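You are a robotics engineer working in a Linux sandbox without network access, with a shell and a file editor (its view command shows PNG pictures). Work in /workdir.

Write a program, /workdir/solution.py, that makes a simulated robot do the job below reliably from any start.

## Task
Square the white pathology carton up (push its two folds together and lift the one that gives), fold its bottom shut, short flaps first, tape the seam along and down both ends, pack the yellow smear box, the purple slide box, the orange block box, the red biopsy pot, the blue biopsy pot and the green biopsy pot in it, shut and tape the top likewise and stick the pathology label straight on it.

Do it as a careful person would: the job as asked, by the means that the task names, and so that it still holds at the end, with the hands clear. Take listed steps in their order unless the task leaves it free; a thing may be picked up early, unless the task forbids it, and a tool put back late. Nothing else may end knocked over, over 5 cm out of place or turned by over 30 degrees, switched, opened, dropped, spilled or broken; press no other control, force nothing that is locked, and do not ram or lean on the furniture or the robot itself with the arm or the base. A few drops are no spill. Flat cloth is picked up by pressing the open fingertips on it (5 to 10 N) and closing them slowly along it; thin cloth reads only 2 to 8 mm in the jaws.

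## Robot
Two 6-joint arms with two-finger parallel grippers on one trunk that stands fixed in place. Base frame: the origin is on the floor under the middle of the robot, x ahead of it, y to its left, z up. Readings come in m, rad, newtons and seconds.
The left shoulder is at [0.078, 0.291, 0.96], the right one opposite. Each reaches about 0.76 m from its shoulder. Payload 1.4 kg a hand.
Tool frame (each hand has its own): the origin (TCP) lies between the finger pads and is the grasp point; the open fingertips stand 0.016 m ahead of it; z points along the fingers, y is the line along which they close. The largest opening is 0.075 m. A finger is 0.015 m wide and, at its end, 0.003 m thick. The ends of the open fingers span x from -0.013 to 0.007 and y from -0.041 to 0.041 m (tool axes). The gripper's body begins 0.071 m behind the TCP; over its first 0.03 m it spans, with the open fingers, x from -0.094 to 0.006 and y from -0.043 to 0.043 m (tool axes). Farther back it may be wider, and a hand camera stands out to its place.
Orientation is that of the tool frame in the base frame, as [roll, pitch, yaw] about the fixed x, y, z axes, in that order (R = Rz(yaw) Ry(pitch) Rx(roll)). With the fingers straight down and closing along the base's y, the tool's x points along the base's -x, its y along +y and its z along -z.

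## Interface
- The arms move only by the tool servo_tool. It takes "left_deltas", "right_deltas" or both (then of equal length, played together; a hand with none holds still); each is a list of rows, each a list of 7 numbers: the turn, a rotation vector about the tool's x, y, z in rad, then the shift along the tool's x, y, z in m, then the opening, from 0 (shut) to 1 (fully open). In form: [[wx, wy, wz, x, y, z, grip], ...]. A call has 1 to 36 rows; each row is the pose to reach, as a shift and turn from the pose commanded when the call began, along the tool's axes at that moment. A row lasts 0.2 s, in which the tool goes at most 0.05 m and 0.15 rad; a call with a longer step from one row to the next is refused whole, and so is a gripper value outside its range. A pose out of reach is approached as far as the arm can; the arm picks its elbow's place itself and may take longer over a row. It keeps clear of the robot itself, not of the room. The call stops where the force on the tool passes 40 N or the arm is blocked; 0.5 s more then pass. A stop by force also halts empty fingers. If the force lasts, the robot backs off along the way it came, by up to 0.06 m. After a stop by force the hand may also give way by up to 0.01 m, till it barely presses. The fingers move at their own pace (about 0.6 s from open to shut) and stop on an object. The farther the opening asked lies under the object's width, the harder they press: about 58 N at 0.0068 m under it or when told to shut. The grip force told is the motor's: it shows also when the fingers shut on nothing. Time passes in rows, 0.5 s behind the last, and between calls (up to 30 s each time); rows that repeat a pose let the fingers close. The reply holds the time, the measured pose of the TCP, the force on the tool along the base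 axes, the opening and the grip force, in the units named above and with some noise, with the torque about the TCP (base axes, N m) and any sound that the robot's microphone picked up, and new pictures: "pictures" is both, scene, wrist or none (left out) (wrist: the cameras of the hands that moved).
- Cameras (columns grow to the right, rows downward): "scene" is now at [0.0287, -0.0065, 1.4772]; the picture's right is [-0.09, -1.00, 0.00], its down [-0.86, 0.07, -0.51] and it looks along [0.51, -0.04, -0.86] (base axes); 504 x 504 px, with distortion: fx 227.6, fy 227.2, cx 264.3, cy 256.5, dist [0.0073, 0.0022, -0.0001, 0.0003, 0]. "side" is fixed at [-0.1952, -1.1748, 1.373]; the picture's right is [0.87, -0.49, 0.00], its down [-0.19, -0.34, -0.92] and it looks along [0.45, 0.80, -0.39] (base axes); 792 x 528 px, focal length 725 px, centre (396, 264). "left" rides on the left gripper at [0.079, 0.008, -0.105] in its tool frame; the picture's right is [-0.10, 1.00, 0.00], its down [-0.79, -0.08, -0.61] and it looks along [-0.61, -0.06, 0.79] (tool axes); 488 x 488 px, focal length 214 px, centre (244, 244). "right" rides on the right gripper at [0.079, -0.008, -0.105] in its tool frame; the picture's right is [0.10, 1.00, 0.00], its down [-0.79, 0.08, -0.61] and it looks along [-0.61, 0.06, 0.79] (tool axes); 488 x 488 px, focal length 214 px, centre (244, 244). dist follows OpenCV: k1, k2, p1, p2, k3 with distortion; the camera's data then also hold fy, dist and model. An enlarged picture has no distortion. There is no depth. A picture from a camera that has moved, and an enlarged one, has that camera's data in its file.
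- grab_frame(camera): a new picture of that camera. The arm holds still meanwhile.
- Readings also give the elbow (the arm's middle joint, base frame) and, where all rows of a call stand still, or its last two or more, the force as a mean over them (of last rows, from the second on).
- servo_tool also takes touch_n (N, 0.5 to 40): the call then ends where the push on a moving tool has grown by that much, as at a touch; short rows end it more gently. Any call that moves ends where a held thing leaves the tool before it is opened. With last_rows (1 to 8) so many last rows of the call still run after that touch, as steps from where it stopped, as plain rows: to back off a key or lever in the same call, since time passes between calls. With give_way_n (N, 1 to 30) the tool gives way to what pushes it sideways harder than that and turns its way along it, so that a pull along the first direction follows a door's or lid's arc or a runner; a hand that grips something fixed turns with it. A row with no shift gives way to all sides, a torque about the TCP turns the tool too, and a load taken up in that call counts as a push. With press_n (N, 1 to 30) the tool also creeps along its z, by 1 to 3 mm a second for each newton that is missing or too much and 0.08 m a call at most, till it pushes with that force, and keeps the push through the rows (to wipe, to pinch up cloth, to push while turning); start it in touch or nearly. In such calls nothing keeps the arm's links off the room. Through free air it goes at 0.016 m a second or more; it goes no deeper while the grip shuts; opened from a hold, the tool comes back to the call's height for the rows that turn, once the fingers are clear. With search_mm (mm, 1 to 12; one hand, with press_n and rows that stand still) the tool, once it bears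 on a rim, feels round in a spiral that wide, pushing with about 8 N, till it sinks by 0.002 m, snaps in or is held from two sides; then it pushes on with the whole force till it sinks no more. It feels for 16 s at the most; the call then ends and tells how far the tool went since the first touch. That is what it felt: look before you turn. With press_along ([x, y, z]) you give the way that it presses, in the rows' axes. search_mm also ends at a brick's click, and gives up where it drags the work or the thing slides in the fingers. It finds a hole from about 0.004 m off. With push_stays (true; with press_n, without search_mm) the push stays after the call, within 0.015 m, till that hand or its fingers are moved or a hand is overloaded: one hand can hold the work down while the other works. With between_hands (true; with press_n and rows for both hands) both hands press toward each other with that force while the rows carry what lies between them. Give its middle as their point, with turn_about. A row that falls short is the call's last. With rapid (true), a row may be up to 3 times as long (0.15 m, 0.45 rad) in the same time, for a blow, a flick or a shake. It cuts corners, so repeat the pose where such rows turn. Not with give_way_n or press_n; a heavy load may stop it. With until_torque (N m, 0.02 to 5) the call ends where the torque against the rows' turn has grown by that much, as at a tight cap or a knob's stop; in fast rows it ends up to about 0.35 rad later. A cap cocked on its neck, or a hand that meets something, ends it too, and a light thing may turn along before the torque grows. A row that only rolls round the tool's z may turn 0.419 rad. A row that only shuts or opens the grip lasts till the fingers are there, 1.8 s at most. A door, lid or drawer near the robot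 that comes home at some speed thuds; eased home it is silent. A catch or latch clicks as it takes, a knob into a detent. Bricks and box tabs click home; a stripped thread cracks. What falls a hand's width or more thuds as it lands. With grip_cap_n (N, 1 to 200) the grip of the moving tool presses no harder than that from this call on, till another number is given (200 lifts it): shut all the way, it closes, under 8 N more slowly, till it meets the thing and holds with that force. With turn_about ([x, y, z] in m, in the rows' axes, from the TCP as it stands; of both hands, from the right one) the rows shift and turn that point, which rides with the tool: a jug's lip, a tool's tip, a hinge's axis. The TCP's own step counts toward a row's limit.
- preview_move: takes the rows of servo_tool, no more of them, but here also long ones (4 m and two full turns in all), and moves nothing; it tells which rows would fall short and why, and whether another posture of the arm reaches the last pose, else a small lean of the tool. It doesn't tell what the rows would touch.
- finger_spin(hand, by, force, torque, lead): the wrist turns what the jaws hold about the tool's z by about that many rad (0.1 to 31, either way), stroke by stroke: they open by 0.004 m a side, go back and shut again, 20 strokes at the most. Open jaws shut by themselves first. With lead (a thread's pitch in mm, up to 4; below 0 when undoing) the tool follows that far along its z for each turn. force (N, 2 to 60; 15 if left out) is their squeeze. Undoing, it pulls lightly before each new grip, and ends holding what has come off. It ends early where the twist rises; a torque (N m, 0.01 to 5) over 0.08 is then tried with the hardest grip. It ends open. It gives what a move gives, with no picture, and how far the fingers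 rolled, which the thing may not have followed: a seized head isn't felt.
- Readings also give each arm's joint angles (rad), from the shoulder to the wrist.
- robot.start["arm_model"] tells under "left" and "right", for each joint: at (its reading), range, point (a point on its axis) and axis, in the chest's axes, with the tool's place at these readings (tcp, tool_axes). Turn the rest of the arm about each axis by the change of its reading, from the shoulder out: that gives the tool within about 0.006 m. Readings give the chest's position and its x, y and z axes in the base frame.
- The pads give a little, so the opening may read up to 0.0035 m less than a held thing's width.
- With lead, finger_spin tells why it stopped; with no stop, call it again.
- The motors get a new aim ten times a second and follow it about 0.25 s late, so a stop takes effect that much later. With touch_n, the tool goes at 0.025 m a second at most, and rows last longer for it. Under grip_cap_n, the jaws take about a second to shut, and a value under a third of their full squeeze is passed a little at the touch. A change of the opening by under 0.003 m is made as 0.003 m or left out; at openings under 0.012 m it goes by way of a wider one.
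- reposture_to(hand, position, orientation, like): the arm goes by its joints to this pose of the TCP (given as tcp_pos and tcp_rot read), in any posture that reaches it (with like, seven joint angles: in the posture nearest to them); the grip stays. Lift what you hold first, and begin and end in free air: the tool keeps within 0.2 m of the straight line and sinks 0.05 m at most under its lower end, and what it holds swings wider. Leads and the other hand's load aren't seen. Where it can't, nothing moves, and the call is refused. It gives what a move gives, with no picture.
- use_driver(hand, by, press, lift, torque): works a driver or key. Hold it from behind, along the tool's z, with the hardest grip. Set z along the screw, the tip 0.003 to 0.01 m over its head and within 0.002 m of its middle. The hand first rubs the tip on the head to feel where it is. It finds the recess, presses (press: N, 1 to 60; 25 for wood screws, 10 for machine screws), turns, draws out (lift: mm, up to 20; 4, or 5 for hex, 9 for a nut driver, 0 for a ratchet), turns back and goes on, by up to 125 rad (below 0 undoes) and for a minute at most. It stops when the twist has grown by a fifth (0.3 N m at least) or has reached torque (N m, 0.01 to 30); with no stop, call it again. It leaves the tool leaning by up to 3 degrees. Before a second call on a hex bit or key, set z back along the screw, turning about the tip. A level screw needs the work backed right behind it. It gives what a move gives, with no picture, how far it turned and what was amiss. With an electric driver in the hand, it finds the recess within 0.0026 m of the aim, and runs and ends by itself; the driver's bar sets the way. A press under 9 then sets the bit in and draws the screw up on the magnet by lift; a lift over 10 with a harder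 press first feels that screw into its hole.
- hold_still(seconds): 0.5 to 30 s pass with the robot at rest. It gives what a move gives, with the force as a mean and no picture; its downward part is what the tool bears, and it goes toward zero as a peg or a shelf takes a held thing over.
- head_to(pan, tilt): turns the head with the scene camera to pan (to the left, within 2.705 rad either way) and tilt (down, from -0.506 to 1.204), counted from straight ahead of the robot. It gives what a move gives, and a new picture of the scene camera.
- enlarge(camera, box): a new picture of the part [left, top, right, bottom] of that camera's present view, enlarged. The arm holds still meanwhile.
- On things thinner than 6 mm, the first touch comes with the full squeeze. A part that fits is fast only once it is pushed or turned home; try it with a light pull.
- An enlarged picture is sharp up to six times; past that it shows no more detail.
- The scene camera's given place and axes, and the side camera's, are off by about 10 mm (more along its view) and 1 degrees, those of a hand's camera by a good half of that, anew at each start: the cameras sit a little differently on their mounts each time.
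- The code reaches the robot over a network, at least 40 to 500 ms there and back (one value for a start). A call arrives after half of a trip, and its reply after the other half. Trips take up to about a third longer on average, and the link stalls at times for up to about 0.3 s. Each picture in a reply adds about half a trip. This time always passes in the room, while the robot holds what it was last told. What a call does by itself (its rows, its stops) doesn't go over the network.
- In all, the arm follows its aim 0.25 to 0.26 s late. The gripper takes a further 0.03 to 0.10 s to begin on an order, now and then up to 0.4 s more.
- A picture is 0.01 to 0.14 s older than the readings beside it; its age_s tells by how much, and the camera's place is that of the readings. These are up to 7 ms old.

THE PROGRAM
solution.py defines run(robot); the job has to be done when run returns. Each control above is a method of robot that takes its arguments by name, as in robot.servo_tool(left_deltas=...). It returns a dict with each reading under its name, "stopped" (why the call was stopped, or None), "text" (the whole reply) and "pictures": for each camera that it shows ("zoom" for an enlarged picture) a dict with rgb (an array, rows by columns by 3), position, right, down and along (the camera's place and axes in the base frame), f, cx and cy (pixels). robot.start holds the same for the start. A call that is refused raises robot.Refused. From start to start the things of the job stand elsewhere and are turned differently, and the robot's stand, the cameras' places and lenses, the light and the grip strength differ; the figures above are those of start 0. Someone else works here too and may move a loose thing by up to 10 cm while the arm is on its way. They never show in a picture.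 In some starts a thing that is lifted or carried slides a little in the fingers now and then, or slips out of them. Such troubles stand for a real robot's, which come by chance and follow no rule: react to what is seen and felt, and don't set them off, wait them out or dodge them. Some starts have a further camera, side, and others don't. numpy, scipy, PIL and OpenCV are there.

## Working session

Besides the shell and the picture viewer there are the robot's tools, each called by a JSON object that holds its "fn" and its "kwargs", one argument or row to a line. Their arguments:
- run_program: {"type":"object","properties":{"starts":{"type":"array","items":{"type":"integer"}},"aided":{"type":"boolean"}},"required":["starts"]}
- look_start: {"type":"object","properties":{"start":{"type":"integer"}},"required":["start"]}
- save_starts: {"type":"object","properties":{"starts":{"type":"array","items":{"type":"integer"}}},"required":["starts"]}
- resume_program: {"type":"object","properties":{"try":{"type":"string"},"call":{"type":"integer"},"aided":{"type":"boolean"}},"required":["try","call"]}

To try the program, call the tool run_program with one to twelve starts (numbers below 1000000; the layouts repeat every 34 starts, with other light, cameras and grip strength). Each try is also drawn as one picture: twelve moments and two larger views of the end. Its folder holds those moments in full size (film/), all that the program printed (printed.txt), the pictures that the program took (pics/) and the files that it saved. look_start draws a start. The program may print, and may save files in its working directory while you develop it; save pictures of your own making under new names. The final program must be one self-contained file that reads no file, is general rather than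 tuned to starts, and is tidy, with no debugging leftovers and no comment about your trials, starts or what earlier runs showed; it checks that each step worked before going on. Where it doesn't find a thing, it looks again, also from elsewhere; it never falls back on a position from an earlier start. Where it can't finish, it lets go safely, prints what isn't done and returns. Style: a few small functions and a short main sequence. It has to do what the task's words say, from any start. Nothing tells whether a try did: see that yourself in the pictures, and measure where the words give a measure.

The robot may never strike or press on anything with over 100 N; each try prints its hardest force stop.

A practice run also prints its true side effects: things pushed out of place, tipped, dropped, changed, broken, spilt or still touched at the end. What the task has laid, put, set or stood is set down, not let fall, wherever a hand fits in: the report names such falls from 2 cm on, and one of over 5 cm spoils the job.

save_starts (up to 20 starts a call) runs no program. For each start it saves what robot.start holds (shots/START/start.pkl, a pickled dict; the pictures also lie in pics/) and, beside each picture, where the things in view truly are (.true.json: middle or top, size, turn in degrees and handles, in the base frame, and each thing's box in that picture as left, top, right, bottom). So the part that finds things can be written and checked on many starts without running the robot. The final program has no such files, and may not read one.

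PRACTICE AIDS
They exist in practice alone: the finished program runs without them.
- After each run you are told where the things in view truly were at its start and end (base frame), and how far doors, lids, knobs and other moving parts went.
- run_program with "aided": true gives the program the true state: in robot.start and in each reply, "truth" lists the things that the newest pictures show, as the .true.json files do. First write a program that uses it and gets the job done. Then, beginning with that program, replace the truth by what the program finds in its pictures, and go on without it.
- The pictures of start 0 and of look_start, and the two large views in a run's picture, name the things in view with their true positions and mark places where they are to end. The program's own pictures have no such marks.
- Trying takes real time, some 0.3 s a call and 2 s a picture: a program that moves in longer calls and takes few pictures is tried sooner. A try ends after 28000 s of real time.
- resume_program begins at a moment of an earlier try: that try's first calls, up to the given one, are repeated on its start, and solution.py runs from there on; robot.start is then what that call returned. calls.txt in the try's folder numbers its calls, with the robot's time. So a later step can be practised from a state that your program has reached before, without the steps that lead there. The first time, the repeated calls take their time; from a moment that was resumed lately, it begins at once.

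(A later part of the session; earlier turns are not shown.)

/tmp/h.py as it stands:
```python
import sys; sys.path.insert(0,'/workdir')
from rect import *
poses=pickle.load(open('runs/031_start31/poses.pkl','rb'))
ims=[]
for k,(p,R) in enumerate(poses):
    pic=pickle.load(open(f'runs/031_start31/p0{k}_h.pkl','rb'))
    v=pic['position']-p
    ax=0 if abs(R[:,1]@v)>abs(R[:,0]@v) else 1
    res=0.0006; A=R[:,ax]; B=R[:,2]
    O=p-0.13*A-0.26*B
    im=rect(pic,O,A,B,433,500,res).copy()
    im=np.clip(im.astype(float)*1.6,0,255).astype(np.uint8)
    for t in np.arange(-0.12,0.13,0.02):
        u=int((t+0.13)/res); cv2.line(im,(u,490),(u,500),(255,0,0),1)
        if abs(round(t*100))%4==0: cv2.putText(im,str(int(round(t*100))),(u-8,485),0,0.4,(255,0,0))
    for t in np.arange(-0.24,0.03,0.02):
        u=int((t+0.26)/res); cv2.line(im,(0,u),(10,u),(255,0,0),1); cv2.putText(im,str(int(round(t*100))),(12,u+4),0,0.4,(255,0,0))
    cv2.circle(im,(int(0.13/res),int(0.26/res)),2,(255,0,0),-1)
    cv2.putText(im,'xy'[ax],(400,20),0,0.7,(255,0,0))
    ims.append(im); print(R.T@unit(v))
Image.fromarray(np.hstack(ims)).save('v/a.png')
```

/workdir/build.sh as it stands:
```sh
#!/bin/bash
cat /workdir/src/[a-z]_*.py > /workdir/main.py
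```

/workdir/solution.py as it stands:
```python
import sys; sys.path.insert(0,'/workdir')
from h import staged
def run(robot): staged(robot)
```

{"fn": "run_program", "kwargs": {
  "starts": [1005,20,1007,25],
  "aided": true
}}

```text
start 1005: the program ran to its end; ended at 968 s after 624 calls; force stops 0; side effects: lab label is still touched; lab pot red was dropped, not set down; lab pot green was dropped, not set down; red biopsy pot was let fall 5 cm into its place; green biopsy pot was let fall 5 cm into its place; picture: runs/123_start1005/film.png
truly, at the start (base frame, m): white pathology carton middle [0.349, 0.121, 0.742], turned -107.0 degrees; yellow smear box middle [0.321, 0.368, 0.755], turned -2.0 degrees; white pathology carton inside top [0.306, 0.135, 0.818], turned -107.0 degrees; purple slide box middle [0.334, 0.538, 0.759], turned -1.0 degrees; orange block box middle [0.328, 0.453, 0.761], turned -8.0 degrees; red biopsy pot middle [0.429, 0.53, 0.765], turned -4.0 degrees; blue biopsy pot middle [0.422, 0.446, 0.765], turned -4.0 degrees; green biopsy pot middle [0.416, 0.361, 0.765], turned -4.0 degrees; pathology label middle [0.309, -0.401, 0.815], turned -117.0 degrees; white pathology carton back wall middle [0.304, -0.022, 0.751], turned to 178.0 degrees (shut 90.0, open 0.0); white pathology carton back bottom flap middle [0.219, 0.005, 0.751], turned to 0.0 degrees (shut 90.0, open 0.0); white pathology carton back top flap middle [0.389, -0.048, 0.751], turned to 0.0 degrees (shut 90.0, open 0.0); white pathology carton front bottom flap middle [0.264, 0.148, 0.742], turned to 0.0 degrees (shut 90.0, open 0.0); specimen tray middle [0.368, 0.45, 0.746], turned -4.0 degrees; white pathology carton left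 wall middle [0.359, 0.155, 0.748], turned to 2.0 degrees (shut 90.0, open 0.0); white pathology carton left bottom flap middle [0.278, 0.18, 0.748], turned to 0.0 degrees (shut 90.0, open 0.0)
truly, at the end (base frame, m): white pathology carton middle [0.349, 0.121, 0.742], turned -107.0 degrees; yellow smear box middle [0.33, 0.366, 0.755], turned 3.0 degrees; white pathology carton inside top [0.306, 0.135, 0.818], turned -107.0 degrees; purple slide box middle [0.342, 0.499, 0.761], turned 170.0 degrees; orange block box middle [0.327, 0.452, 0.761], turned -8.0 degrees; red biopsy pot middle [0.452, 0.52, 0.764], turned 21.0 degrees; blue biopsy pot middle [0.424, 0.446, 0.765], turned -2.0 degrees; green biopsy pot middle [0.422, 0.349, 0.765], turned 0.0 degrees; pathology label middle [0.254, -0.578, 0.95], turned -56.0 degrees; white pathology carton left bottom flap middle [0.278, 0.18, 0.748], turned to 0.0 degrees (shut 90.0, open 0.0); specimen tray middle [0.368, 0.45, 0.746], turned -4.0 degrees; white pathology carton front bottom flap middle [0.264, 0.148, 0.742], turned to 0.0 degrees (shut 90.0, open 0.0); white pathology carton left wall middle [0.359, 0.155, 0.748], turned to 2.0 degrees (shut 90.0, open 0.0); white pathology carton left top flap middle [0.44, 0.129, 0.748], turned to 0.0 degrees (shut 90.0, open 0.0); label feeder middle [0.332, -0.413, 0.777], turned -117.0 degrees; white pathology carton front top flap middle [0.433, 0.095, 0.742], turned to 0.0 degrees (shut 90.0, open 0.0)
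truly, parts that move: white pathology carton back wall turns from 90 (shut) to 0 (open) degrees: 178 at the start, 178 to 178 on the way, 178 at the end; white pathology carton back bottom flap turns from 90 (shut) to 0 (open) degrees: 0 at the start, 0 to 0 on the way, 0 at the end; white pathology carton back top flap turns from 90 (shut) to 0 (open) degrees: 0 at the start, 0 to 0 on the way, 0 at the end; white pathology carton front bottom flap turns from 90 (shut) to 0 (open) degrees: 0 at the start, 0 to 0 on the way, 0 at the end; white pathology carton left wall turns from 90 (shut) to 0 (open) degrees: 2 at the start, 2 to 2 on the way, 2 at the end; white pathology carton left bottom flap turns from 90 (shut) to 0 (open) degrees: 0 at the start, 0 to 0 on the way, 0 at the end; white pathology carton front top flap turns from 90 (shut) to 0 (open) degrees: 0 at the start, 0 to 0 on the way, 0 at the end; white pathology carton left top flap turns from 90 (shut) to 0 (open) degrees: 0 at the start, 0 to 0 on the way, 0 at the end
   RETRY 167 labeltest  label taken at try 0
   RETRY 211 droptest recover_:2086 set_righ:2063 lift_ite:2030 the red biopsy pot is not in the hand
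   RETRY 248 droptest  red biopsy pot level, tilt 86
   RETRY 364 droptest  purple slide box level, tilt 90
   RETRY 437 droptest  green biopsy pot level, tilt 0
   RETRY 472 droptest recover_:2086 set_righ:2062 close_on:2016 the fingers do not get down beside the yellow smear box
   RETRY 560 droptest recover_:2086 set_righ:2062 close_on:2016 the fingers do not get down beside the yellow smear box
   NOTE 595 droptest ['stopped in row 4 (left hand): the held thing left the tool; the commanded pose is now the measured one']
   RETRY 595 droptest recover_:2086 set_righ:2063 lift_ite:2028 check_st:384 stopped in row 4 (left hand): the held thing left the tool; 
   RETRY 624 droptest  yellow smear box level, tilt 0

start 20: the program ran to its end; ended at 1006 s after 698 calls; force stops 0; side effects: lab label is still touched; lab pot blue was dropped, not set down; lab pot green was dropped, not set down; orange block box was let fall 4 cm into its place; blue biopsy pot was let fall 8 cm into its place; green biopsy pot was let fall 6 cm into its place; picture: runs/123_start20/film.png
truly, at the start (base frame, m): white pathology carton middle [0.36, 0.17, 0.742], turned -90.0 degrees; yellow smear box middle [0.254, 0.549, 0.755], turned -93.0 degrees; white pathology carton inside top [0.315, 0.17, 0.818], turned -90.0 degrees; purple slide box middle [0.423, 0.533, 0.759], turned -92.0 degrees; orange block box middle [0.339, 0.541, 0.761], turned -99.0 degrees; red biopsy pot middle [0.414, 0.438, 0.765], turned -95.0 degrees; blue biopsy pot middle [0.33, 0.446, 0.765], turned -95.0 degrees; green biopsy pot middle [0.245, 0.454, 0.765], turned -95.0 degrees; pathology label middle [0.364, -0.34, 0.815], turned -90.0 degrees; white pathology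 carton back bottom flap middle [0.271, 0.02, 0.751], turned to 0.0 degrees (shut 90.0, open 0.0); specimen tray middle [0.335, 0.501, 0.746], turned -95.0 degrees; white pathology carton back wall middle [0.36, 0.02, 0.751], turned to 178.0 degrees (shut 90.0, open 0.0); white pathology carton front bottom flap middle [0.271, 0.17, 0.742], turned to 0.0 degrees (shut 90.0, open 0.0); white pathology carton back top flap middle [0.449, 0.02, 0.751], turned to 0.0 degrees (shut 90.0, open 0.0); white pathology carton left bottom flap middle [0.275, 0.205, 0.748], turned to 0.0 degrees (shut 90.0, open 0.0); white pathology carton left wall middle [0.36, 0.205, 0.748], turned to 2.0 degrees (shut 90.0, open 0.0)
truly, at the end (base frame, m): white pathology carton middle [0.36, 0.17, 0.742], turned -90.0 degrees; yellow smear box middle [0.254, 0.549, 0.755], turned -93.0 degrees; white pathology carton inside top [0.315, 0.17, 0.818], turned -90.0 degrees; purple slide box middle [0.393, 0.527, 0.759], turned -90.0 degrees; orange block box middle [0.326, 0.545, 0.767], turned -100.0 degrees; red biopsy pot middle [0.415, 0.438, 0.765], turned -95.0 degrees; blue biopsy pot middle [0.334, 0.45, 0.764], turned -38.0 degrees; green biopsy pot middle [0.267, 0.445, 0.765], turned 129.0 degrees; pathology label middle [0.26, -0.584, 0.947], turned -55.0 degrees; specimen tray middle [0.335, 0.501, 0.746], turned -95.0 degrees; white pathology carton left bottom flap middle [0.275, 0.205, 0.748], turned to 0.0 degrees (shut 90.0, open 0.0); white pathology carton left wall middle [0.36, 0.205, 0.748], turned to 2.0 degrees (shut 90.0, open 0.0); white pathology carton front bottom flap middle [0.271, 0.17, 0.742], turned to 0.0 degrees (shut 90.0, open 0.0); white pathology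 carton left top flap middle [0.445, 0.205, 0.748], turned to 0.0 degrees (shut 90.0, open 0.0); white pathology carton front top flap middle [0.449, 0.17, 0.742], turned to 0.0 degrees (shut 90.0, open 0.0); label feeder middle [0.39, -0.34, 0.777], turned -90.0 degrees
truly, parts that move: white pathology carton back bottom flap turns from 90 (shut) to 0 (open) degrees: 0 at the start, 0 to 0 on the way, 0 at the end; white pathology carton back wall turns from 90 (shut) to 0 (open) degrees: 178 at the start, 178 to 178 on the way, 178 at the end; white pathology carton front bottom flap turns from 90 (shut) to 0 (open) degrees: 0 at the start, 0 to 0 on the way, 0 at the end; white pathology carton back top flap turns from 90 (shut) to 0 (open) degrees: 0 at the start, 0 to 0 on the way, 0 at the end; white pathology carton left bottom flap turns from 90 (shut) to 0 (open) degrees: 0 at the start, 0 to 0 on the way, 0 at the end; white pathology carton left wall turns from 90 (shut) to 0 (open) degrees: 2 at the start, 2 to 2 on the way, 2 at the end; white pathology carton left top flap turns from 90 (shut) to 0 (open) degrees: 0 at the start, 0 to 0 on the way, 0 at the end; white pathology carton front top flap turns from 90 (shut) to 0 (open) degrees: 0 at the start, 0 to 0 on the way, 0 at the end
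   RETRY 171 labeltest  label taken at try 0
   RETRY 220 droptest recover_:2076 sight_it:1256 the blue biopsy pot is not seen
   RETRY 266 droptest recover_:2076 sight_it:1256 the blue biopsy pot is not seen
   RETRY 312 droptest recover_:2076 sight_it:1256 the blue biopsy pot is not seen
   RETRY 358 droptest recover_:2076 sight_it:1256 the blue biopsy pot is not seen
   RETRY 404 droptest recover_:2076 sight_it:1256 the blue biopsy pot is not seen
   RETRY 450 droptest recover_:2076 sight_it:1256 the blue biopsy pot is not seen
   RETRY 496 droptest recover_:2076 sight_it:1256 the blue biopsy pot is not seen
   RETRY 542 droptest recover_:2076 sight_it:1256 the blue biopsy pot is not seen
   RETRY 552 droptest droptest:2363 recover_:2076 sight_it:1256 the blue biopsy pot is not seen
   RETRY 589 droptest droptest:2352 take_ite:2112 grip_ite:2097 close_on:2016 the fingers do not get down beside the purple slide box
   RETRY 667 droptest  green biopsy pot level, tilt 0
   RETRY 698 droptest  orange block box level, tilt 90

start 1007: the program ran to its end; ended at 1170 s after 809 calls; force stops 0; side effects: lab label is still touched; lab smears was dropped, not set down; lab pot green was dropped, not set down; yellow smear box was let fall 5 cm into its place; green biopsy pot was let fall 6 cm into its place; picture: runs/123_start1007/film.png
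truly, at the start (base frame, m): white pathology carton middle [0.508, -0.013, 0.742], turned -108.0 degrees; yellow smear box middle [0.614, 0.377, 0.755], turned 122.0 degrees; white pathology carton inside top [0.465, 0.001, 0.818], turned -108.0 degrees; purple slide box middle [0.467, 0.292, 0.759], turned 123.0 degrees; orange block box middle [0.54, 0.334, 0.761], turned 116.0 degrees; red biopsy pot middle [0.419, 0.374, 0.765], turned 120.0 degrees; blue biopsy pot middle [0.492, 0.417, 0.765], turned 120.0 degrees; green biopsy pot middle [0.566, 0.459, 0.765], turned 120.0 degrees; pathology label middle [0.462, -0.538, 0.815], turned -91.0 degrees; white pathology carton back bottom flap middle [0.377, -0.129, 0.751], turned to 0.0 degrees (shut 90.0, open 0.0); white pathology carton front bottom flap middle [0.423, 0.014, 0.742], turned to 0.0 degrees (shut 90.0, open 0.0); white pathology carton left bottom flap middle [0.438, 0.046, 0.748], turned to 0.0 degrees (shut 90.0, open 0.0); white pathology carton back wall middle [0.462, -0.156, 0.751], turned to 178.0 degrees (shut 90.0, open 0.0); white pathology carton left wall middle [0.518, 0.02, 0.748], turned to 2.0 degrees (shut 90.0, open 0.0); white pathology carton back top flap middle [0.546, -0.183, 0.751], turned to 0.0 degrees (shut 90.0, open 0.0); white pathology carton front top flap middle [0.592, -0.04, 0.742], turned to 0.0 degrees (shut 90.0, open 0.0)
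truly, at the end (base frame, m): white pathology carton middle [0.508, -0.013, 0.742], turned -108.0 degrees; yellow smear box middle [0.598, 0.412, 0.764], turned 55.0 degrees; white pathology carton inside top [0.465, 0.001, 0.818], turned -108.0 degrees; purple slide box middle [0.544, 0.324, 0.793], turned 93.0 degrees; orange block box middle [0.54, 0.334, 0.761], turned 116.0 degrees; red biopsy pot middle [0.419, 0.374, 0.765], turned 120.0 degrees; blue biopsy pot middle [0.492, 0.417, 0.765], turned 120.0 degrees; green biopsy pot middle [0.563, 0.458, 0.765], turned 121.0 degrees; pathology label middle [0.253, -0.579, 0.944], turned -56.0 degrees; specimen tray middle [0.52, 0.369, 0.746], turned 120.0 degrees; label feeder middle [0.488, -0.539, 0.777], turned -92.0 degrees; sponge middle [0.79, 0.67, 0.82]; white pathology carton left bottom flap middle [0.438, 0.046, 0.748], turned to 0.0 degrees (shut 90.0, open 0.0); white pathology carton left wall middle [0.518, 0.02, 0.748], turned to 2.0 degrees (shut 90.0, open 0.0); red tape gun middle [0.515, -0.359, 0.769], turned -5.0 degrees; white pathology carton left top flap middle [0.599, -0.006, 0.748], turned to 0.0 degrees (shut 90.0, open 0.0)
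truly, parts that move: white pathology carton back bottom flap turns from 90 (shut) to 0 (open) degrees: 0 at the start, 0 to 0 on the way, 0 at the end; white pathology carton front bottom flap turns from 90 (shut) to 0 (open) degrees: 0 at the start, 0 to 0 on the way, 0 at the end; white pathology carton left bottom flap turns from 90 (shut) to 0 (open) degrees: 0 at the start, 0 to 0 on the way, 0 at the end; white pathology carton back wall turns from 90 (shut) to 0 (open) degrees: 178 at the start, 178 to 178 on the way, 178 at the end; white pathology carton left wall turns from 90 (shut) to 0 (open) degrees: 2 at the start, 2 to 2 on the way, 2 at the end; white pathology carton back top flap turns from 90 (shut) to 0 (open) degrees: 0 at the start, 0 to 0 on the way, 0 at the end; white pathology carton front top flap turns from 90 (shut) to 0 (open) degrees: 0 at the start, 0 to 0 on the way, 0 at the end; white pathology carton left top flap turns from 90 (shut) to 0 (open) degrees: 0 at the start, 0 to 0 on the way, 0 at the end
   RETRY 162 labeltest  label taken at try 0
   RETRY 197 droptest  purple slide box level, tilt 0
   RETRY 265 droptest recover_:2076 sight_it:1256 the yellow smear box is not seen
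   RETRY 328 droptest recover_:2076 sight_it:1256 the yellow smear box is not seen
   RETRY 391 droptest recover_:2076 sight_it:1256 the yellow smear box is not seen
   RETRY 454 droptest recover_:2076 sight_it:1256 the yellow smear box is not seen
   RETRY 517 droptest recover_:2076 sight_it:1256 the yellow smear box is not seen
   RETRY 580 droptest recover_:2076 sight_it:1256 the yellow smear box is not seen
   RETRY 643 droptest recover_:2076 sight_it:1256 the yellow smear box is not seen
   RETRY 706 droptest recover_:2076 sight_it:1256 the yellow smear box is not seen
   RETRY 716 droptest droptest:2363 recover_:2076 sight_it:1256 the yellow smear box is not seen
   RETRY 765 droptest droptest:2352 take_ite:2112 grip_ite:2096 approach:1304 recover_:2076 sight_it:1256 the orange block box is not seen
   RETRY 809 droptest  green biopsy pot level, tilt 0

start 25: the program ran to its end; ended at 1020 s after 768 calls; force stops 0; side effects: lab label is still touched; lab smears was dropped, not set down; lab pot blue was dropped, not set down; yellow smear box was let fall 6 cm into its place; purple slide box was let fall 5 cm into its place; blue biopsy pot was let fall 7 cm into its place; picture: runs/123_start25/film.png
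truly, at the start (base frame, m): yellow smear box middle [0.424, 0.428, 0.755], turned -86.0 degrees; white pathology carton inside top [0.536, 0.141, 0.818], turned -123.0 degrees; purple slide box middle [0.594, 0.434, 0.759], turned -85.0 degrees; orange block box middle [0.509, 0.431, 0.761], turned -92.0 degrees; red biopsy pot middle [0.598, 0.339, 0.765], turned -88.0 degrees; blue biopsy pot middle [0.513, 0.336, 0.765], turned -88.0 degrees; green biopsy pot middle [0.428, 0.333, 0.765], turned -88.0 degrees; pathology label middle [0.552, -0.393, 0.815], turned -114.0 degrees; white pathology carton right bottom flap middle [0.4, 0.009, 0.744], turned to -0.0 degrees (shut 90.0, open 0.0); white pathology carton back bottom flap middle [0.416, 0.041, 0.751], turned to 0.0 degrees (shut 90.0, open 0.0); white pathology carton right wall middle [0.471, -0.038, 0.744], turned to 2.0 degrees (shut 90.0, open 0.0); white pathology carton back wall middle [0.491, -0.008, 0.751], turned to 178.0 degrees (shut 90.0, open 0.0); white pathology carton right top flap middle [0.542, -0.085, 0.744], turned to -0.0 degrees (shut 90.0, open 0.0); white pathology carton back top flap middle [0.565, -0.057, 0.751], turned to 0.0 degrees (shut 90.0, open 0.0); white pathology carton front bottom flap middle [0.499, 0.166, 0.742], turned to 0.0 degrees (shut 90.0, open 0.0); white pathology carton left bottom flap middle [0.522, 0.193, 0.748], turned to 0.0 degrees (shut 90.0, open 0.0)
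truly, at the end (base frame, m): yellow smear box middle [0.466, 0.424, 0.755], turned -89.0 degrees; white pathology carton inside top [0.536, 0.141, 0.818], turned -123.0 degrees; purple slide box middle [0.592, 0.434, 0.759], turned -84.0 degrees; orange block box middle [0.515, 0.439, 0.767], turned -80.0 degrees; red biopsy pot middle [0.598, 0.34, 0.765], turned -88.0 degrees; blue biopsy pot middle [0.505, 0.346, 0.764], turned -143.0 degrees; green biopsy pot middle [0.428, 0.333, 0.765], turned -88.0 degrees; pathology label middle [0.252, -0.576, 0.941], turned -55.0 degrees; specimen tray middle [0.511, 0.391, 0.746], turned -88.0 degrees; white pathology carton left bottom flap middle [0.522, 0.193, 0.748], turned to 0.0 degrees (shut 90.0, open 0.0); white pathology carton front bottom flap middle [0.499, 0.166, 0.742], turned to 0.0 degrees (shut 90.0, open 0.0); white pathology carton left wall middle [0.593, 0.146, 0.748], turned to 2.0 degrees (shut 90.0, open 0.0); white pathology carton left top flap middle [0.663, 0.099, 0.748], turned to 0.0 degrees (shut 90.0, open 0.0); white pathology carton front top flap middle [0.647, 0.068, 0.742], turned to 0.0 degrees (shut 90.0, open 0.0); white pathology carton back bottom flap middle [0.416, 0.041, 0.751], turned to 0.0 degrees (shut 90.0, open 0.0); white pathology carton back wall middle [0.491, -0.008, 0.751], turned to 178.0 degrees (shut 90.0, open 0.0)
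truly, parts that move: white pathology carton right bottom flap turns from 90 (shut) to 0 (open) degrees: -0 at the start, -0 to -0 on the way, -0 at the end; white pathology carton back bottom flap turns from 90 (shut) to 0 (open) degrees: 0 at the start, 0 to 0 on the way, 0 at the end; white pathology carton right wall turns from 90 (shut) to 0 (open) degrees: 2 at the start, 2 to 2 on the way, 2 at the end; white pathology carton back wall turns from 90 (shut) to 0 (open) degrees: 178 at the start, 178 to 178 on the way, 178 at the end; white pathology carton right top flap turns from 90 (shut) to 0 (open) degrees: -0 at the start, -0 to -0 on the way, -0 at the end; white pathology carton back top flap turns from 90 (shut) to 0 (open) degrees: 0 at the start, 0 to 0 on the way, 0 at the end; white pathology carton front bottom flap turns from 90 (shut) to 0 (open) degrees: 0 at the start, 0 to 0 on the way, 0 at the end; white pathology carton left bottom flap turns from 90 (shut) to 0 (open) degrees: 0 at the start, 0 to 0 on the way, 0 at the end
   RETRY 166 labeltest  label taken at try 0
   RETRY 203 droptest recover_:2086 set_righ:2062 close_on:2016 the fingers do not get down beside the yellow smear box
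   RETRY 240 droptest recover_:2086 set_righ:2062 close_on:2016 the fingers do not get down beside the yellow smear box
   RETRY 277 droptest recover_:2086 set_righ:2062 close_on:2016 the fingers do not get down beside the yellow smear box
   RETRY 308 droptest  yellow smear box level, tilt 0
   RETRY 344 droptest  orange block box level, tilt 90
   RETRY 397 droptest recover_:2076 sight_it:1256 the blue biopsy pot is not seen
   RETRY 442 droptest recover_:2076 sight_it:1256 the blue biopsy pot is not seen
   RETRY 487 droptest recover_:2076 sight_it:1256 the blue biopsy pot is not seen
   RETRY 532 droptest recover_:2076 sight_it:1256 the blue biopsy pot is not seen
   RETRY 577 droptest recover_:2076 sight_it:1256 the blue biopsy pot is not seen
   RETRY 622 droptest recover_:2076 sight_it:1256 the blue biopsy pot is not seen
   RETRY 667 droptest recover_:2076 sight_it:1256 the blue biopsy pot is not seen
   RETRY 712 droptest recover_:2076 sight_it:1256 the blue biopsy pot is not seen
   RETRY 722 droptest droptest:2363 recover_:2076 sight_it:1256 the blue biopsy pot is not seen
   RETRY 768 droptest  purple slide box level, tilt 0
```

```bash
cd /workdir; for s in 1005 20 1007 25; do echo "== $s"; grep -E "DROPPED|^   lie|^   right|ASTRAY" runs/123_start$s/log.txt | cut -c1-120 | awk 'NR<=22'; done
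```

```text
== 1005
DROPPED red biopsy pot
   lie 35 31 [69, 61, 52, 47] [409 568 781] tilt 93 true red [19 -41 -17] 86
   right -0.004 35.0 -35.0
   lie 37 42 [56, 48] [392 546 765] tilt 11 true red [23 -23 -1] 86
DROPPED purple slide box
   lie 43 2675 [178, 171, 163, 156] [348 544 761] tilt 108 true pur [10 -6 0] 90
   right -0.005 18.682 -3.917
   lie 45 1546 [259, 259, 253, 193] [399 527 785] tilt 91 true pur [11 -5 -2] 90
   right -0.016 5.101 -34.255
   lie 47 1421 [260, 257, 256, 222] [330 453 795] tilt 90 true pur [10 -4 0] 90
DROPPED green biopsy pot
   lie 52 68 [83, 62, 52, 46] [407 370 770] tilt 82 true gre [9 -13 -6] 86
   right -0.003 25.0 -35.0
   lie 54 439 [137] [415 355 766] tilt 0 true gre [8 -5 -1] 0
DROPPED yellow smear box
   lie 60 171 [74, 72, 72, 65] [405 391 783] tilt 116 true yel [-22 0 -8] 33
   right -0.01 26.715 -1.95
   lie 61 1857 [154, 148, 131, 129] [371 398 756] tilt 17 true yel [8 -5 -1] 0
   right -0.006 22.828 13.858
   lie 63 1190 [146, 124, 109, 77] [317 373 762] tilt 60 true yel [12 -9 -7] 0
   right -0.006 38.459 37.917
   lie 64 1244 [113, 86, 57] [320 367 757] tilt 15 true yel [10 -4 -2] 0
== 20
DROPPED blue biopsy pot
   lie 39 14 [] [325 472 782] tilt 0 true blu [9 -22 -18] 86
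   lie 40 15 [] [326 471 783] tilt 0 true blu [8 -21 -19] 86
   lie 41 16 [] [324 471 783] tilt 0 true blu [10 -21 -19] 86
   lie 42 16 [] [327 471 783] tilt 0 true blu [7 -21 -19] 86
   lie 43 15 [] [326 471 783] tilt 0 true blu [8 -21 -19] 86
   lie 44 16 [] [326 472 782] tilt 0 true blu [8 -22 -18] 86
   lie 45 15 [] [324 471 783] tilt 0 true blu [10 -21 -19] 86
   lie 46 15 [] [324 472 782] tilt 0 true blu [10 -22 -18] 86
   lie 49 1181 [170, 156, 137, 133] [382 532 760] tilt 7 true pur [11 -5 -1] 0
DROPPED green biopsy pot
   ASTRAY 627 droptest left 10 0.0
   ASTRAY 628 droptest left 3 0.0
   lie 57 39 [51] [230 471 776] tilt 94 true gre [17 -9 -12] 86
   right 0.002 35.0 55.0
   lie 59 454 [85] [256 449 764] tilt 1 true gre [11 -4 1] 0
DROPPED orange block box
   lie 64 1591 [135, 121, 116, 79] [315 548 771] tilt 84 true ora [11 -3 -4] 90
== 1007
DROPPED purple slide box
   lie 27 1259 [211, 171, 155, 142] [549 328 792] tilt 179 true pur [7 -4 1] 0
   grasp yel -0.017 tilt -6 pitch 11   ASTRAY 198 droptest left 9 0.0
   ASTRAY 199 droptest left 2 0.0
DROPPED yellow smear box
   lie 33 191 [] [598 435 781] tilt 0 true yel [0 -23 -17] 90
   lie 34 1190 [] [592 421 771] tilt 0 true yel [6 -9 -7] 90
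   lie 35 148 [] [600 437 784] tilt 0 true yel [-2 -25 -20] 90
   lie 36 184 [] [598 435 781] tilt 0 true yel [0 -23 -17] 90
   lie 37 1151 [] [592 420 771] tilt 0 true yel [6 -8 -7] 90
   lie 38 148 [] [601 437 783] tilt 0 true yel [-3 -25 -19] 90
   lie 39 185 [] [598 435 781] tilt 0 true yel [0 -23 -17] 90
   lie 40 1159 [] [592 421 771] tilt 0 true yel [6 -9 -7] 90
   lie 41 149 [] [600 437 784] tilt 0 true yel [-2 -25 -20] 90
   lie 42 187 [] [598 435 782] tilt 0 true yel [0 -23 -18] 90
   lie 43 1157 [] [592 421 771] tilt 0 true yel [6 -9 -7] 90
   lie 44 139 [] [600 437 784] tilt 0 true yel [-2 -25 -20] 90
   lie 45 188 [] [598 436 781] tilt 0 true yel [0 -24 -17] 90
   lie 46 1173 [] [592 420 771] tilt 0 true yel [6 -8 -7] 90
   lie 47 138 [] [601 438 784] tilt 0 true yel [-3 -26 -20] 90
   lie 48 185 [] [598 436 781] tilt 0 true yel [0 -24 -17] 90
   lie 49 1144 [] [592 421 772] tilt 0 true yel [6 -9 -8] 90
== 25
DROPPED yellow smear box
   lie 31 1921 [199, 172, 160, 152] [458 425 755] tilt 16 true yel [6 -3 0] 0
   right -0.016 21.403 17.811
   lie 32 1867 [184, 167, 160, 141] [458 425 755] tilt 15 true yel [6 -2 0] 0
   right -0.016 20.982 17.524
   lie 33 1965 [174, 169, 162, 141] [457 425 756] tilt 15 true yel [8 -2 -1] 0
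   right -0.015 21.223 16.026
   lie 34 1935 [172, 163, 145, 143] [453 425 759] tilt 173 true yel [12 -2 -4] 0
DROPPED orange block box
   lie 40 1666 [174, 170, 132, 100] [506 441 769] tilt 89 true ora [9 -2 -2] 90
DROPPED blue biopsy pot
   lie 46 15 [] [505 331 780] tilt 0 true blu [0 15 -16] 86
   lie 47 45 [] [504 334 779] tilt 0 true blu [1 12 -15] 86
   lie 48 16 [] [505 331 779] tilt 0 true blu [0 15 -15] 86
   lie 49 43 [] [503 333 779] tilt 0 true blu [2 13 -15] 86
   lie 50 17 [] [504 330 780] tilt 0 true blu [1 16 -16] 86
   lie 51 40 [] [503 334 780] tilt 0 true blu [2 12 -16] 86
   lie 52 16 [] [506 331 780] tilt 0 true blu [-1 15 -16] 86
   lie 53 40 [] [503 334 780] tilt 0 true blu [2 12 -16] 86
   lie 54 14 [] [504 331 780] tilt 0 true blu [1 15 -16] 86
   lie 55 41 [] [504 333 779] tilt 0 true blu [1 13 -15] 86
   lie 56 16 [] [505 331 780] tilt 0 true blu [0 15 -16] 86
```

```bash
cd /workdir && ls && wc -l src/*.py && cat merge.sh go.sh && ls runs | tail -20
```

```text
__pycache__
body.py
build.sh
cnt
collect.py
conf.json
dev.py
dry.sh
e1.py
e2.py
e3.py
e4.py
e5.py
e6.py
e7.py
ed.py
fake
go.sh
h.py
kin.py
lay.py
main.py
merge.sh
mkfake.py
mot.py
off.py
old_src12
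old_src13
old_src14
old_src15
old_src16
old_src17
old_src19
old_src7
old_src8
pics
rect.py
resume.txt
rp.py
runs
s1.py
s10.py
s2.py
s3.py
s4.py
s5.py
s6.py
s7.py
s8.py
s9.py
safe_104.py
sheet.sh
sheetn.sh
shots
solution.py
src
stale
start0
t1.py
t10.py
t11.py
t12.py
t13.py
t14.py
t15.py
t16.py
t17.py
t18.py
t19.py
t2.py
t20.py
t21.py
t22.py
t23.py
t24.py
t25.py
t26.py
t27.py
t28.py
t29.py
t3.py
t30.py
t31.py
t32.py
t33.py
t34.py
t35.py
t4.py
t5.py
t6.py
t7.py
t8.py
t9.py
tools_m.py
use.sh
v
vt.py
   520 src/a_motion.py
   150 src/b_eyes.py
   615 src/b_scene.py
   483 src/c_job.py
   210 src/d_tape.py
   190 src/e_pack.py
   109 src/f_label.py
    50 src/y_job.py
    40 src/z_main.py
  2367 total
#!/bin/bash
# writes the self-contained solution.py from src/
cd /workdir; cat src/[a-y]_*.py | grep -v -E '^\s*dev\(' > solution.py; python -m pyflakes solution.py 2>/dev/null; python -c "import solution"; wc -l solution.py
#!/bin/bash
# go.sh "runs/N stage"|"" until "talk,stages" [start|all]: build, configure the dev stub, dry run; ONLY=a,b picks the steps
cd /workdir; ./build.sh; export OMP_NUM_THREADS=1 OPENBLAS_NUM_THREADS=1
printf "import sys; sys.path.insert(0,'/workdir')\nfrom h import staged\ndef run(robot): staged(robot)\n" > solution.py
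python - "$1" "$2" "$3" "$ONLY" <<'Q'
import sys,json; json.dump({'from':sys.argv[1],'until':sys.argv[2],'talk':sys.argv[3].split(','),'only':[s for s in sys.argv[4].split(',') if s]},open('/workdir/conf.json','w'))
Q
[ "$4" = none ] || python h.py $4 2>&1 | tail -${TAIL:-36} | cut -c1-${CUT:-220}
115_start1008
115_start1009
115_start1010
115_start1011
116_start1009
117_start1009
118_start1005
118_start1006
118_start1009
118_start1010
118_start53
118_start6
119_start0
120_start0
121_start0
122_start0
123_start1005
123_start1007
123_start20
123_start25
```

```bash
cd /workdir && cat src/e_pack.py src/y_job.py
```

```text
# ---------------------------------------------------------------- the contents

PAD = np.array([-0.005, 0, 0.004])
# For each thing: its place in the carton (u, v), the hand's pitch and tilt there, and how far ahead of its middle it is held.
BERTHS = {'yellow smear box': (0.034, -0.025, 11, 13, 0.029), 'purple slide box': (-0.034, -0.025, 11, -13, 0.029),
          'orange block box': (0.032, -0.078, 38, 13, 0), 'red biopsy pot': (-0.033, -0.072, 37, -12, 0),
          'blue biopsy pot': (0.033, -0.071, 36, 12, 0), 'green biopsy pot': (-0.033, -0.071, 36, -12, 0)}


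def item_grasp(bot, scene, item, name):
    """The left hand's pose and opening on a thing, with room round the hand and as near as can be to the pitch that it will have
    in the carton. A hand that has to tilt far to reach a box takes it in the middle."""
    (length, width, _), (*_, pitch, _, ahead) = scene.sizes[name], BERTHS[name]
    angles, tilts = (np.arange(0, 360, 20), [0]) if length == width else ([0, 180], [-24, -15, -6, 0, 6, 15, 24])
    ways = grid(angles, np.unique(np.minimum(np.array([-20, -10, 0, 10, 20, 27, 34]), 57 - pitch)), tilts)
    costs = (ways[:, 1] ** 2 + 3 * ways[:, 2] ** 2) / 30000 + 0.03 * (np.abs(ways[:, 2]) > 6)
    best = -0.2, None
    for (angle, more, tilt), cost in zip(ways[costs.argsort()], np.sort(costs)):
        way = Pose(item.top, angle + item.angle * (length > width), item.top[2])
        p, R = way.at(ahead * (abs(tilt) <= 6), 0, -0.004), lean(way.U, way.V, pitch + more, tilt)
        if 0.015 - cost > best[0]:
            best = max(best, (bot.leeway('left', [(p, R), (p + 0.06 * Z, R)], (width + 0.016) / 0.075, [name]) - cost, p, R), key=lambda grasp: grasp[0])
    if best[1] is None:
        raise Trouble(f'the {name} is out of reach')
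    dev('more', name, best)
    room = bot.clearance('left', bot.arm['left'].posture(*best[1:]), (width + 0.022) / 0.075, ('table', name))
    return *best[1:], (width + np.clip(0.011 + room, 0.011, 0.022)) / 0.075


def close_on(bot, name):
    """Lower the open left hand from above a thing, and grip it gently."""
    arm = bot.arm['left']
    bot.go('left', arm.goal - 0.05 * Z, speed=0.05)
    dev('say', 'down', (arm.at - arm.goal) * 1000, arm.grip * 75)
    if arm.at[2] > arm.goal[2] + 0.012:
        raise Trouble(f'the fingers do not get down beside the {name}')
    bot.settle('left')
    bot.go('left', grip=0, rest=7, grip_cap_n=10)
    dev('peek', 'gripped', arm.at, 0.3)


def lift_item(bot, name, middle, axes, size):
    arm = bot.arm['left']
    corners = middle + grid(*[[0.012 - s / 2, s / 2 - 0.012] for s in size[:2]], [0.012 - size[2] / 2]) @ axes.T
    arm.take(0.4, NO_PUSH, np.column_stack([(corners - arm.p) @ arm.R, [0.013] * 4]))
    bot.things.pop(name, None)
    if arm.holds(size[1]):
        bot.go('left', arm.goal + 0.06 * Z, speed=0.05)
    if not arm.holds(size[1]):
        raise Trouble(f'the {name} is not in the hand')


def set_right(bot, scene, name, middle, axes):
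    """Grip a thing that lies askew, tip it level or as nearly so as the hand can, and set it down on a free place of the tray."""
    arm, size = bot.arm['left'], scene.sizes[name]
    grip, p = (size[1] + 0.018) / 0.075, np.r_[middle[:2], max(middle[2], TRAY + 0.02)]

    def room(p, R):
        postures = [arm.posture(p + up * Z, R) for up in (0, 0.06)]
        return -1 if any(q is None for q in postures) else min(0.006, bot.clearance('left', np.array(postures), grip, [name]).min())

    def grasp(side, pitch):
        ahead = unit(np.cross(side, Z))
        R = turn(-np.radians(pitch) * side) @ np.column_stack([-ahead, side, np.cross(side, ahead)])
        slope = np.degrees(np.arctan2(axes[:, 2] @ ahead, axes[:, 2] @ np.cross(ahead, side)))
        after = np.clip(pitch + slope, -35, 55)
        return room(p, R) - abs(pitch + slope - after) / 3000 - (abs(pitch - 15) + abs(after - 15)) / 30000, R, after

    def stand(place):
        R1 = lean(place.U, place.V, after)
        centre = place.raised(TRAY + np.abs(R1 @ R.T @ axes)[2] @ size / 2).top
        p1, others = centre + R1 @ R.T @ (p - middle), [distance(centre, bot.things[other]) for other in (*ITEMS, 'carton') if other in bot.things]
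        return room(p1, R1) + 0.3 * min(0.06, *others) - np.linalg.norm(p1 - p) / 100 - np.linalg.norm(turn_of(R1 @ R.T)) / 1000, p1, R1, place

    merit, R, after = max((grasp(way * axes[:, 1], pitch) for way in (1, -1) for pitch in range(-35, 56, 10)), key=lambda option: option[0])
    dev('say', 'right', merit, np.degrees(np.arccos(-R[2, 2])), after)
    if merit < -0.5:
        raise NoWay(f'the {name} is out of reach')
    bot.things[name] = middle, axes, np.array(size) / 2
    bot.travel('left', p + 0.05 * Z, R, grip)
    bot.settle('left', tries=3)
    close_on(bot, name)
    lift_item(bot, name, middle, axes, size)
    with arm.bare():
        _, *pose, place = max((stand(spot.moved(0, 0, 0, a)) for spot in scene.stands for a in range(0, 360, 30 if size[0] == size[1] else 180)),
                              key=lambda option: option[0])
    put_down(bot, 'left', pose[0] - pose[1] @ PAD, pose[1], grip)
    scene.expect_item(name, place.raised(TRAY + size[2]))


def recover_item(bot, scene, name):
    """Find a thing that is not as it was last seen, and set it right if it has fallen askew. A box may stay on its side."""
    length, width, height = ITEMS[name][1]
    for _ in range(4):
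        bot.arm['left'].tip = PAD
        middle, axes = scene.sight_item(name)
        along, side, up = axes.T
        if length == width:
            size, axes = (length, width, height), frame(up, Z)
        else:
            size, up = ((length, height, width), side) if abs(side[2]) > abs(up[2]) + 0.2 else ((length, width, height), up)
            axes = frame(up * np.sign(up[2]), along)
        scene.sizes[name] = size
        if axes[2, 2] > cosd(12):
            return scene.expect_item(name, Pose(middle, bearing(along) * (length > width), middle[2] + size[2] / 2))
        set_right(bot, scene, name, middle, axes)
    raise Trouble(f'the {name} cannot be set right')


def grip_item(bot, scene, name):
    def over(item):
        p, R, grip = item_grasp(bot, scene, item, name)
        return {'left': (p + 0.05 * Z, R, grip)}

    bot.arm['left'].tip = PAD
    item = approach(bot, lambda: recover_item(bot, scene, name), over, lambda: scene.item_close_up(name), scene.items[name])
    close_on(bot, name)
    return item


def swivel_item(bot, scene, name, item):
    """Turn the gripped box where it lies, until its length points more to the arm's base."""
    arm = bot.arm['left']
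    swing = np.clip(wrap(bearing(item.top - arm.chain.points[0]) - item.angle, 180), -30, 30)
    scene.expect_item(name, Pose(scene.items[name].top, item.angle + swing, scene.items[name].top[2]))
    bot.go('left', arm.goal + 0.002 * Z, yawed(swing) @ arm.R, spin=0.3)
    bot.release('left', (scene.sizes[name][1] + 0.016) / 0.075)
    bot.go('left', arm.goal + 0.06 * Z, speed=0.08)


def take_item(bot, scene, name):
    item = grip_item(bot, scene, name)
    for _ in range(2):
        if abs(bot.arm['left'].R[2, 1]) > sind(10):
            swivel_item(bot, scene, name, item)
            item = grip_item(bot, scene, name)
    lift_item(bot, name, *item_block(item, scene.sizes[name])[:2], scene.sizes[name])


def put_item(bot, scene, name):
    """Lower the held thing down the middle of the carton, lean it toward its place, above its neighbours, and set it down."""
    arm, (_, width, height), (u, v, pitch, tilt, long) = bot.arm['left'], scene.sizes[name], BERTHS[name]
    low = (height - 0.004) * cosd(tilt) + width / 2 * sind(abs(tilt))

    def way_down(box):
        middle = [(0, -0.052, 0.1, 33, 0), (0.6 * u, -0.04, 0.056, 27, 0.7 * tilt)] if long else \
            [(0, v, 0.11, pitch + 6, 0), (0.9 * u, v, 0.09, pitch + 6, tilt), (u, v, low + 0.012, pitch + 1, tilt)]
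        steps = [(0, -0.065, 0.24, 38, 0), (0, -0.065, 0.15, 38, 0), *middle, (u, v, low, pitch, tilt)]
        return [(box.at(u, v, z - 0.096), lean(-box.V, box.U, pitch, tilt), None) for u, v, z, pitch, tilt in steps]

    way = way_down(approach(bot, scene.find_box, lambda box: {'left': way_down(box)[0]}, scene.box_close_up))
    for part in (way[1:3], *([pose] for pose in way[3:-1])):
        bot.move({'left': part}, speed=0.07, spin=0.4)
        bot.settle('left', within=0.003, tries=1)
    bot.move({'left': way[-1:]}, speed=0.04, spin=0.3)
    dev('peek', 'low', arm.at, 0.3, 'left')
    if not arm.holds(width):
        raise Trouble(f'the {name} has slipped out of the hand')
    arm.drop()
    bot.release('left', (width + 0.009) / 0.075)
    bot.move({'left': [(arm.goal - 0.02 * arm.R[:, 2],), way[2], *way[1::-1]]}, speed=0.1)


def lies_inside(bot, scene, name):
    """Look down into the carton for a thing; one of nearly the tape's colour has to show more plainly."""
    box, arm = scene.find_box(), bot.arm['left']
    arm.tip = PAD
    poses = [(box.at(0, 0.035 + 0.003 * pitch, 0.115), lean(-box.V, box.U, pitch)) for pitch in (0, 8, 16, 24)]
    bot.travel('left', *next((pose for pose in poses if arm.reaches(pose)), poses[-1]), 1)
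    view, floor = scene.hand_view('left'), box.spread(grid(np.linspace(-0.069, 0.069, 47), np.linspace(-0.108, 0.108, 73), [-0.085, -0.065]))
    count = hued(view.sample(view.rgb, view.project(floor[view.shows(floor)])), ITEMS[name][0], 11, 0.4).sum()
    dev('inside', view, floor, count)
    return count > (130 if abs(ITEMS[name][0] - TAPE_HUE) < 12 else 9)


def pack(bot, scene, name):
    bot.park('right')
    if not (bot.tries and lies_inside(bot, scene, name)):
        take_item(bot, scene, name)
        put_item(bot, scene, name)
        if not lies_inside(bot, scene, name):
            raise Trouble(f'the {name} is not in the carton')


def swap_ends(bot, scene):
    """The hand reaches only the middle and one end of the carton's floor, so the carton is turned until its ends change places."""
    shift_box(bot, scene, FOLDING.moved(0.02, 0, 0, 85), 0.05)
    scene.expect_box(scene.box.moved(0, 0, 0, -180))


# ---------------------------------------------------------------- the job

def survey(bot, scene):
    bot.park()
    scene.calibrate()
    scene.survey()


def calibrate(bot, scene, h):
    scene.calibrate_hand(h)


TRIES = 8
MISHAPS = Trouble, ValueError, IndexError, cv2.error
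CONTENTS = [(pack, name) for name in ITEMS]
JOB = {'finding the things': [(survey,), (calibrate, 'left'), (calibrate, 'right')],
       'squaring the carton up': [(square_up,), (stand_up, UPTURNED)],
       'shutting and taping the bottom': [(fold_short_flaps,), (turn_gun,), (fold_long_flaps,), (tape,)],
       'packing': [(tip_over,), (stand_up, UPRIGHT), *CONTENTS[:4], (swap_ends,), (shift_box, FOLDING.moved(0, 0, 0, -8)), *CONTENTS[4:]],
       'shutting and taping the top': [(fold_short_flaps,), (fold_long_flaps,), (tape,), (turn_box,), (return_gun,)],
       'labelling': [(stick_label,), (rub_label,)]}


def persist(bot, scene, step, *details):
    """Do a step; when it does not work, withdraw and begin it again."""
    for attempt in range(TRIES):
        bot.tries = attempt
        try:
            return step(bot, scene, *details)
        except MISHAPS as trouble:
            dev('retry', trouble)
            with contextlib.suppress(*MISHAPS):
                withdraw(bot)
            if attempt == TRIES - 1:
                raise


def run(robot):
    bot = Bot(robot)
    scene = Scene(bot)
    for k, steps in enumerate(JOB.values()):
        try:
            for step in steps:
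                persist(bot, scene, *step)
        except MISHAPS as trouble:
            print(f'Stopped: {trouble}. Not done:', ', '.join(list(JOB)[k:]))
            return
    print('Done.')
```

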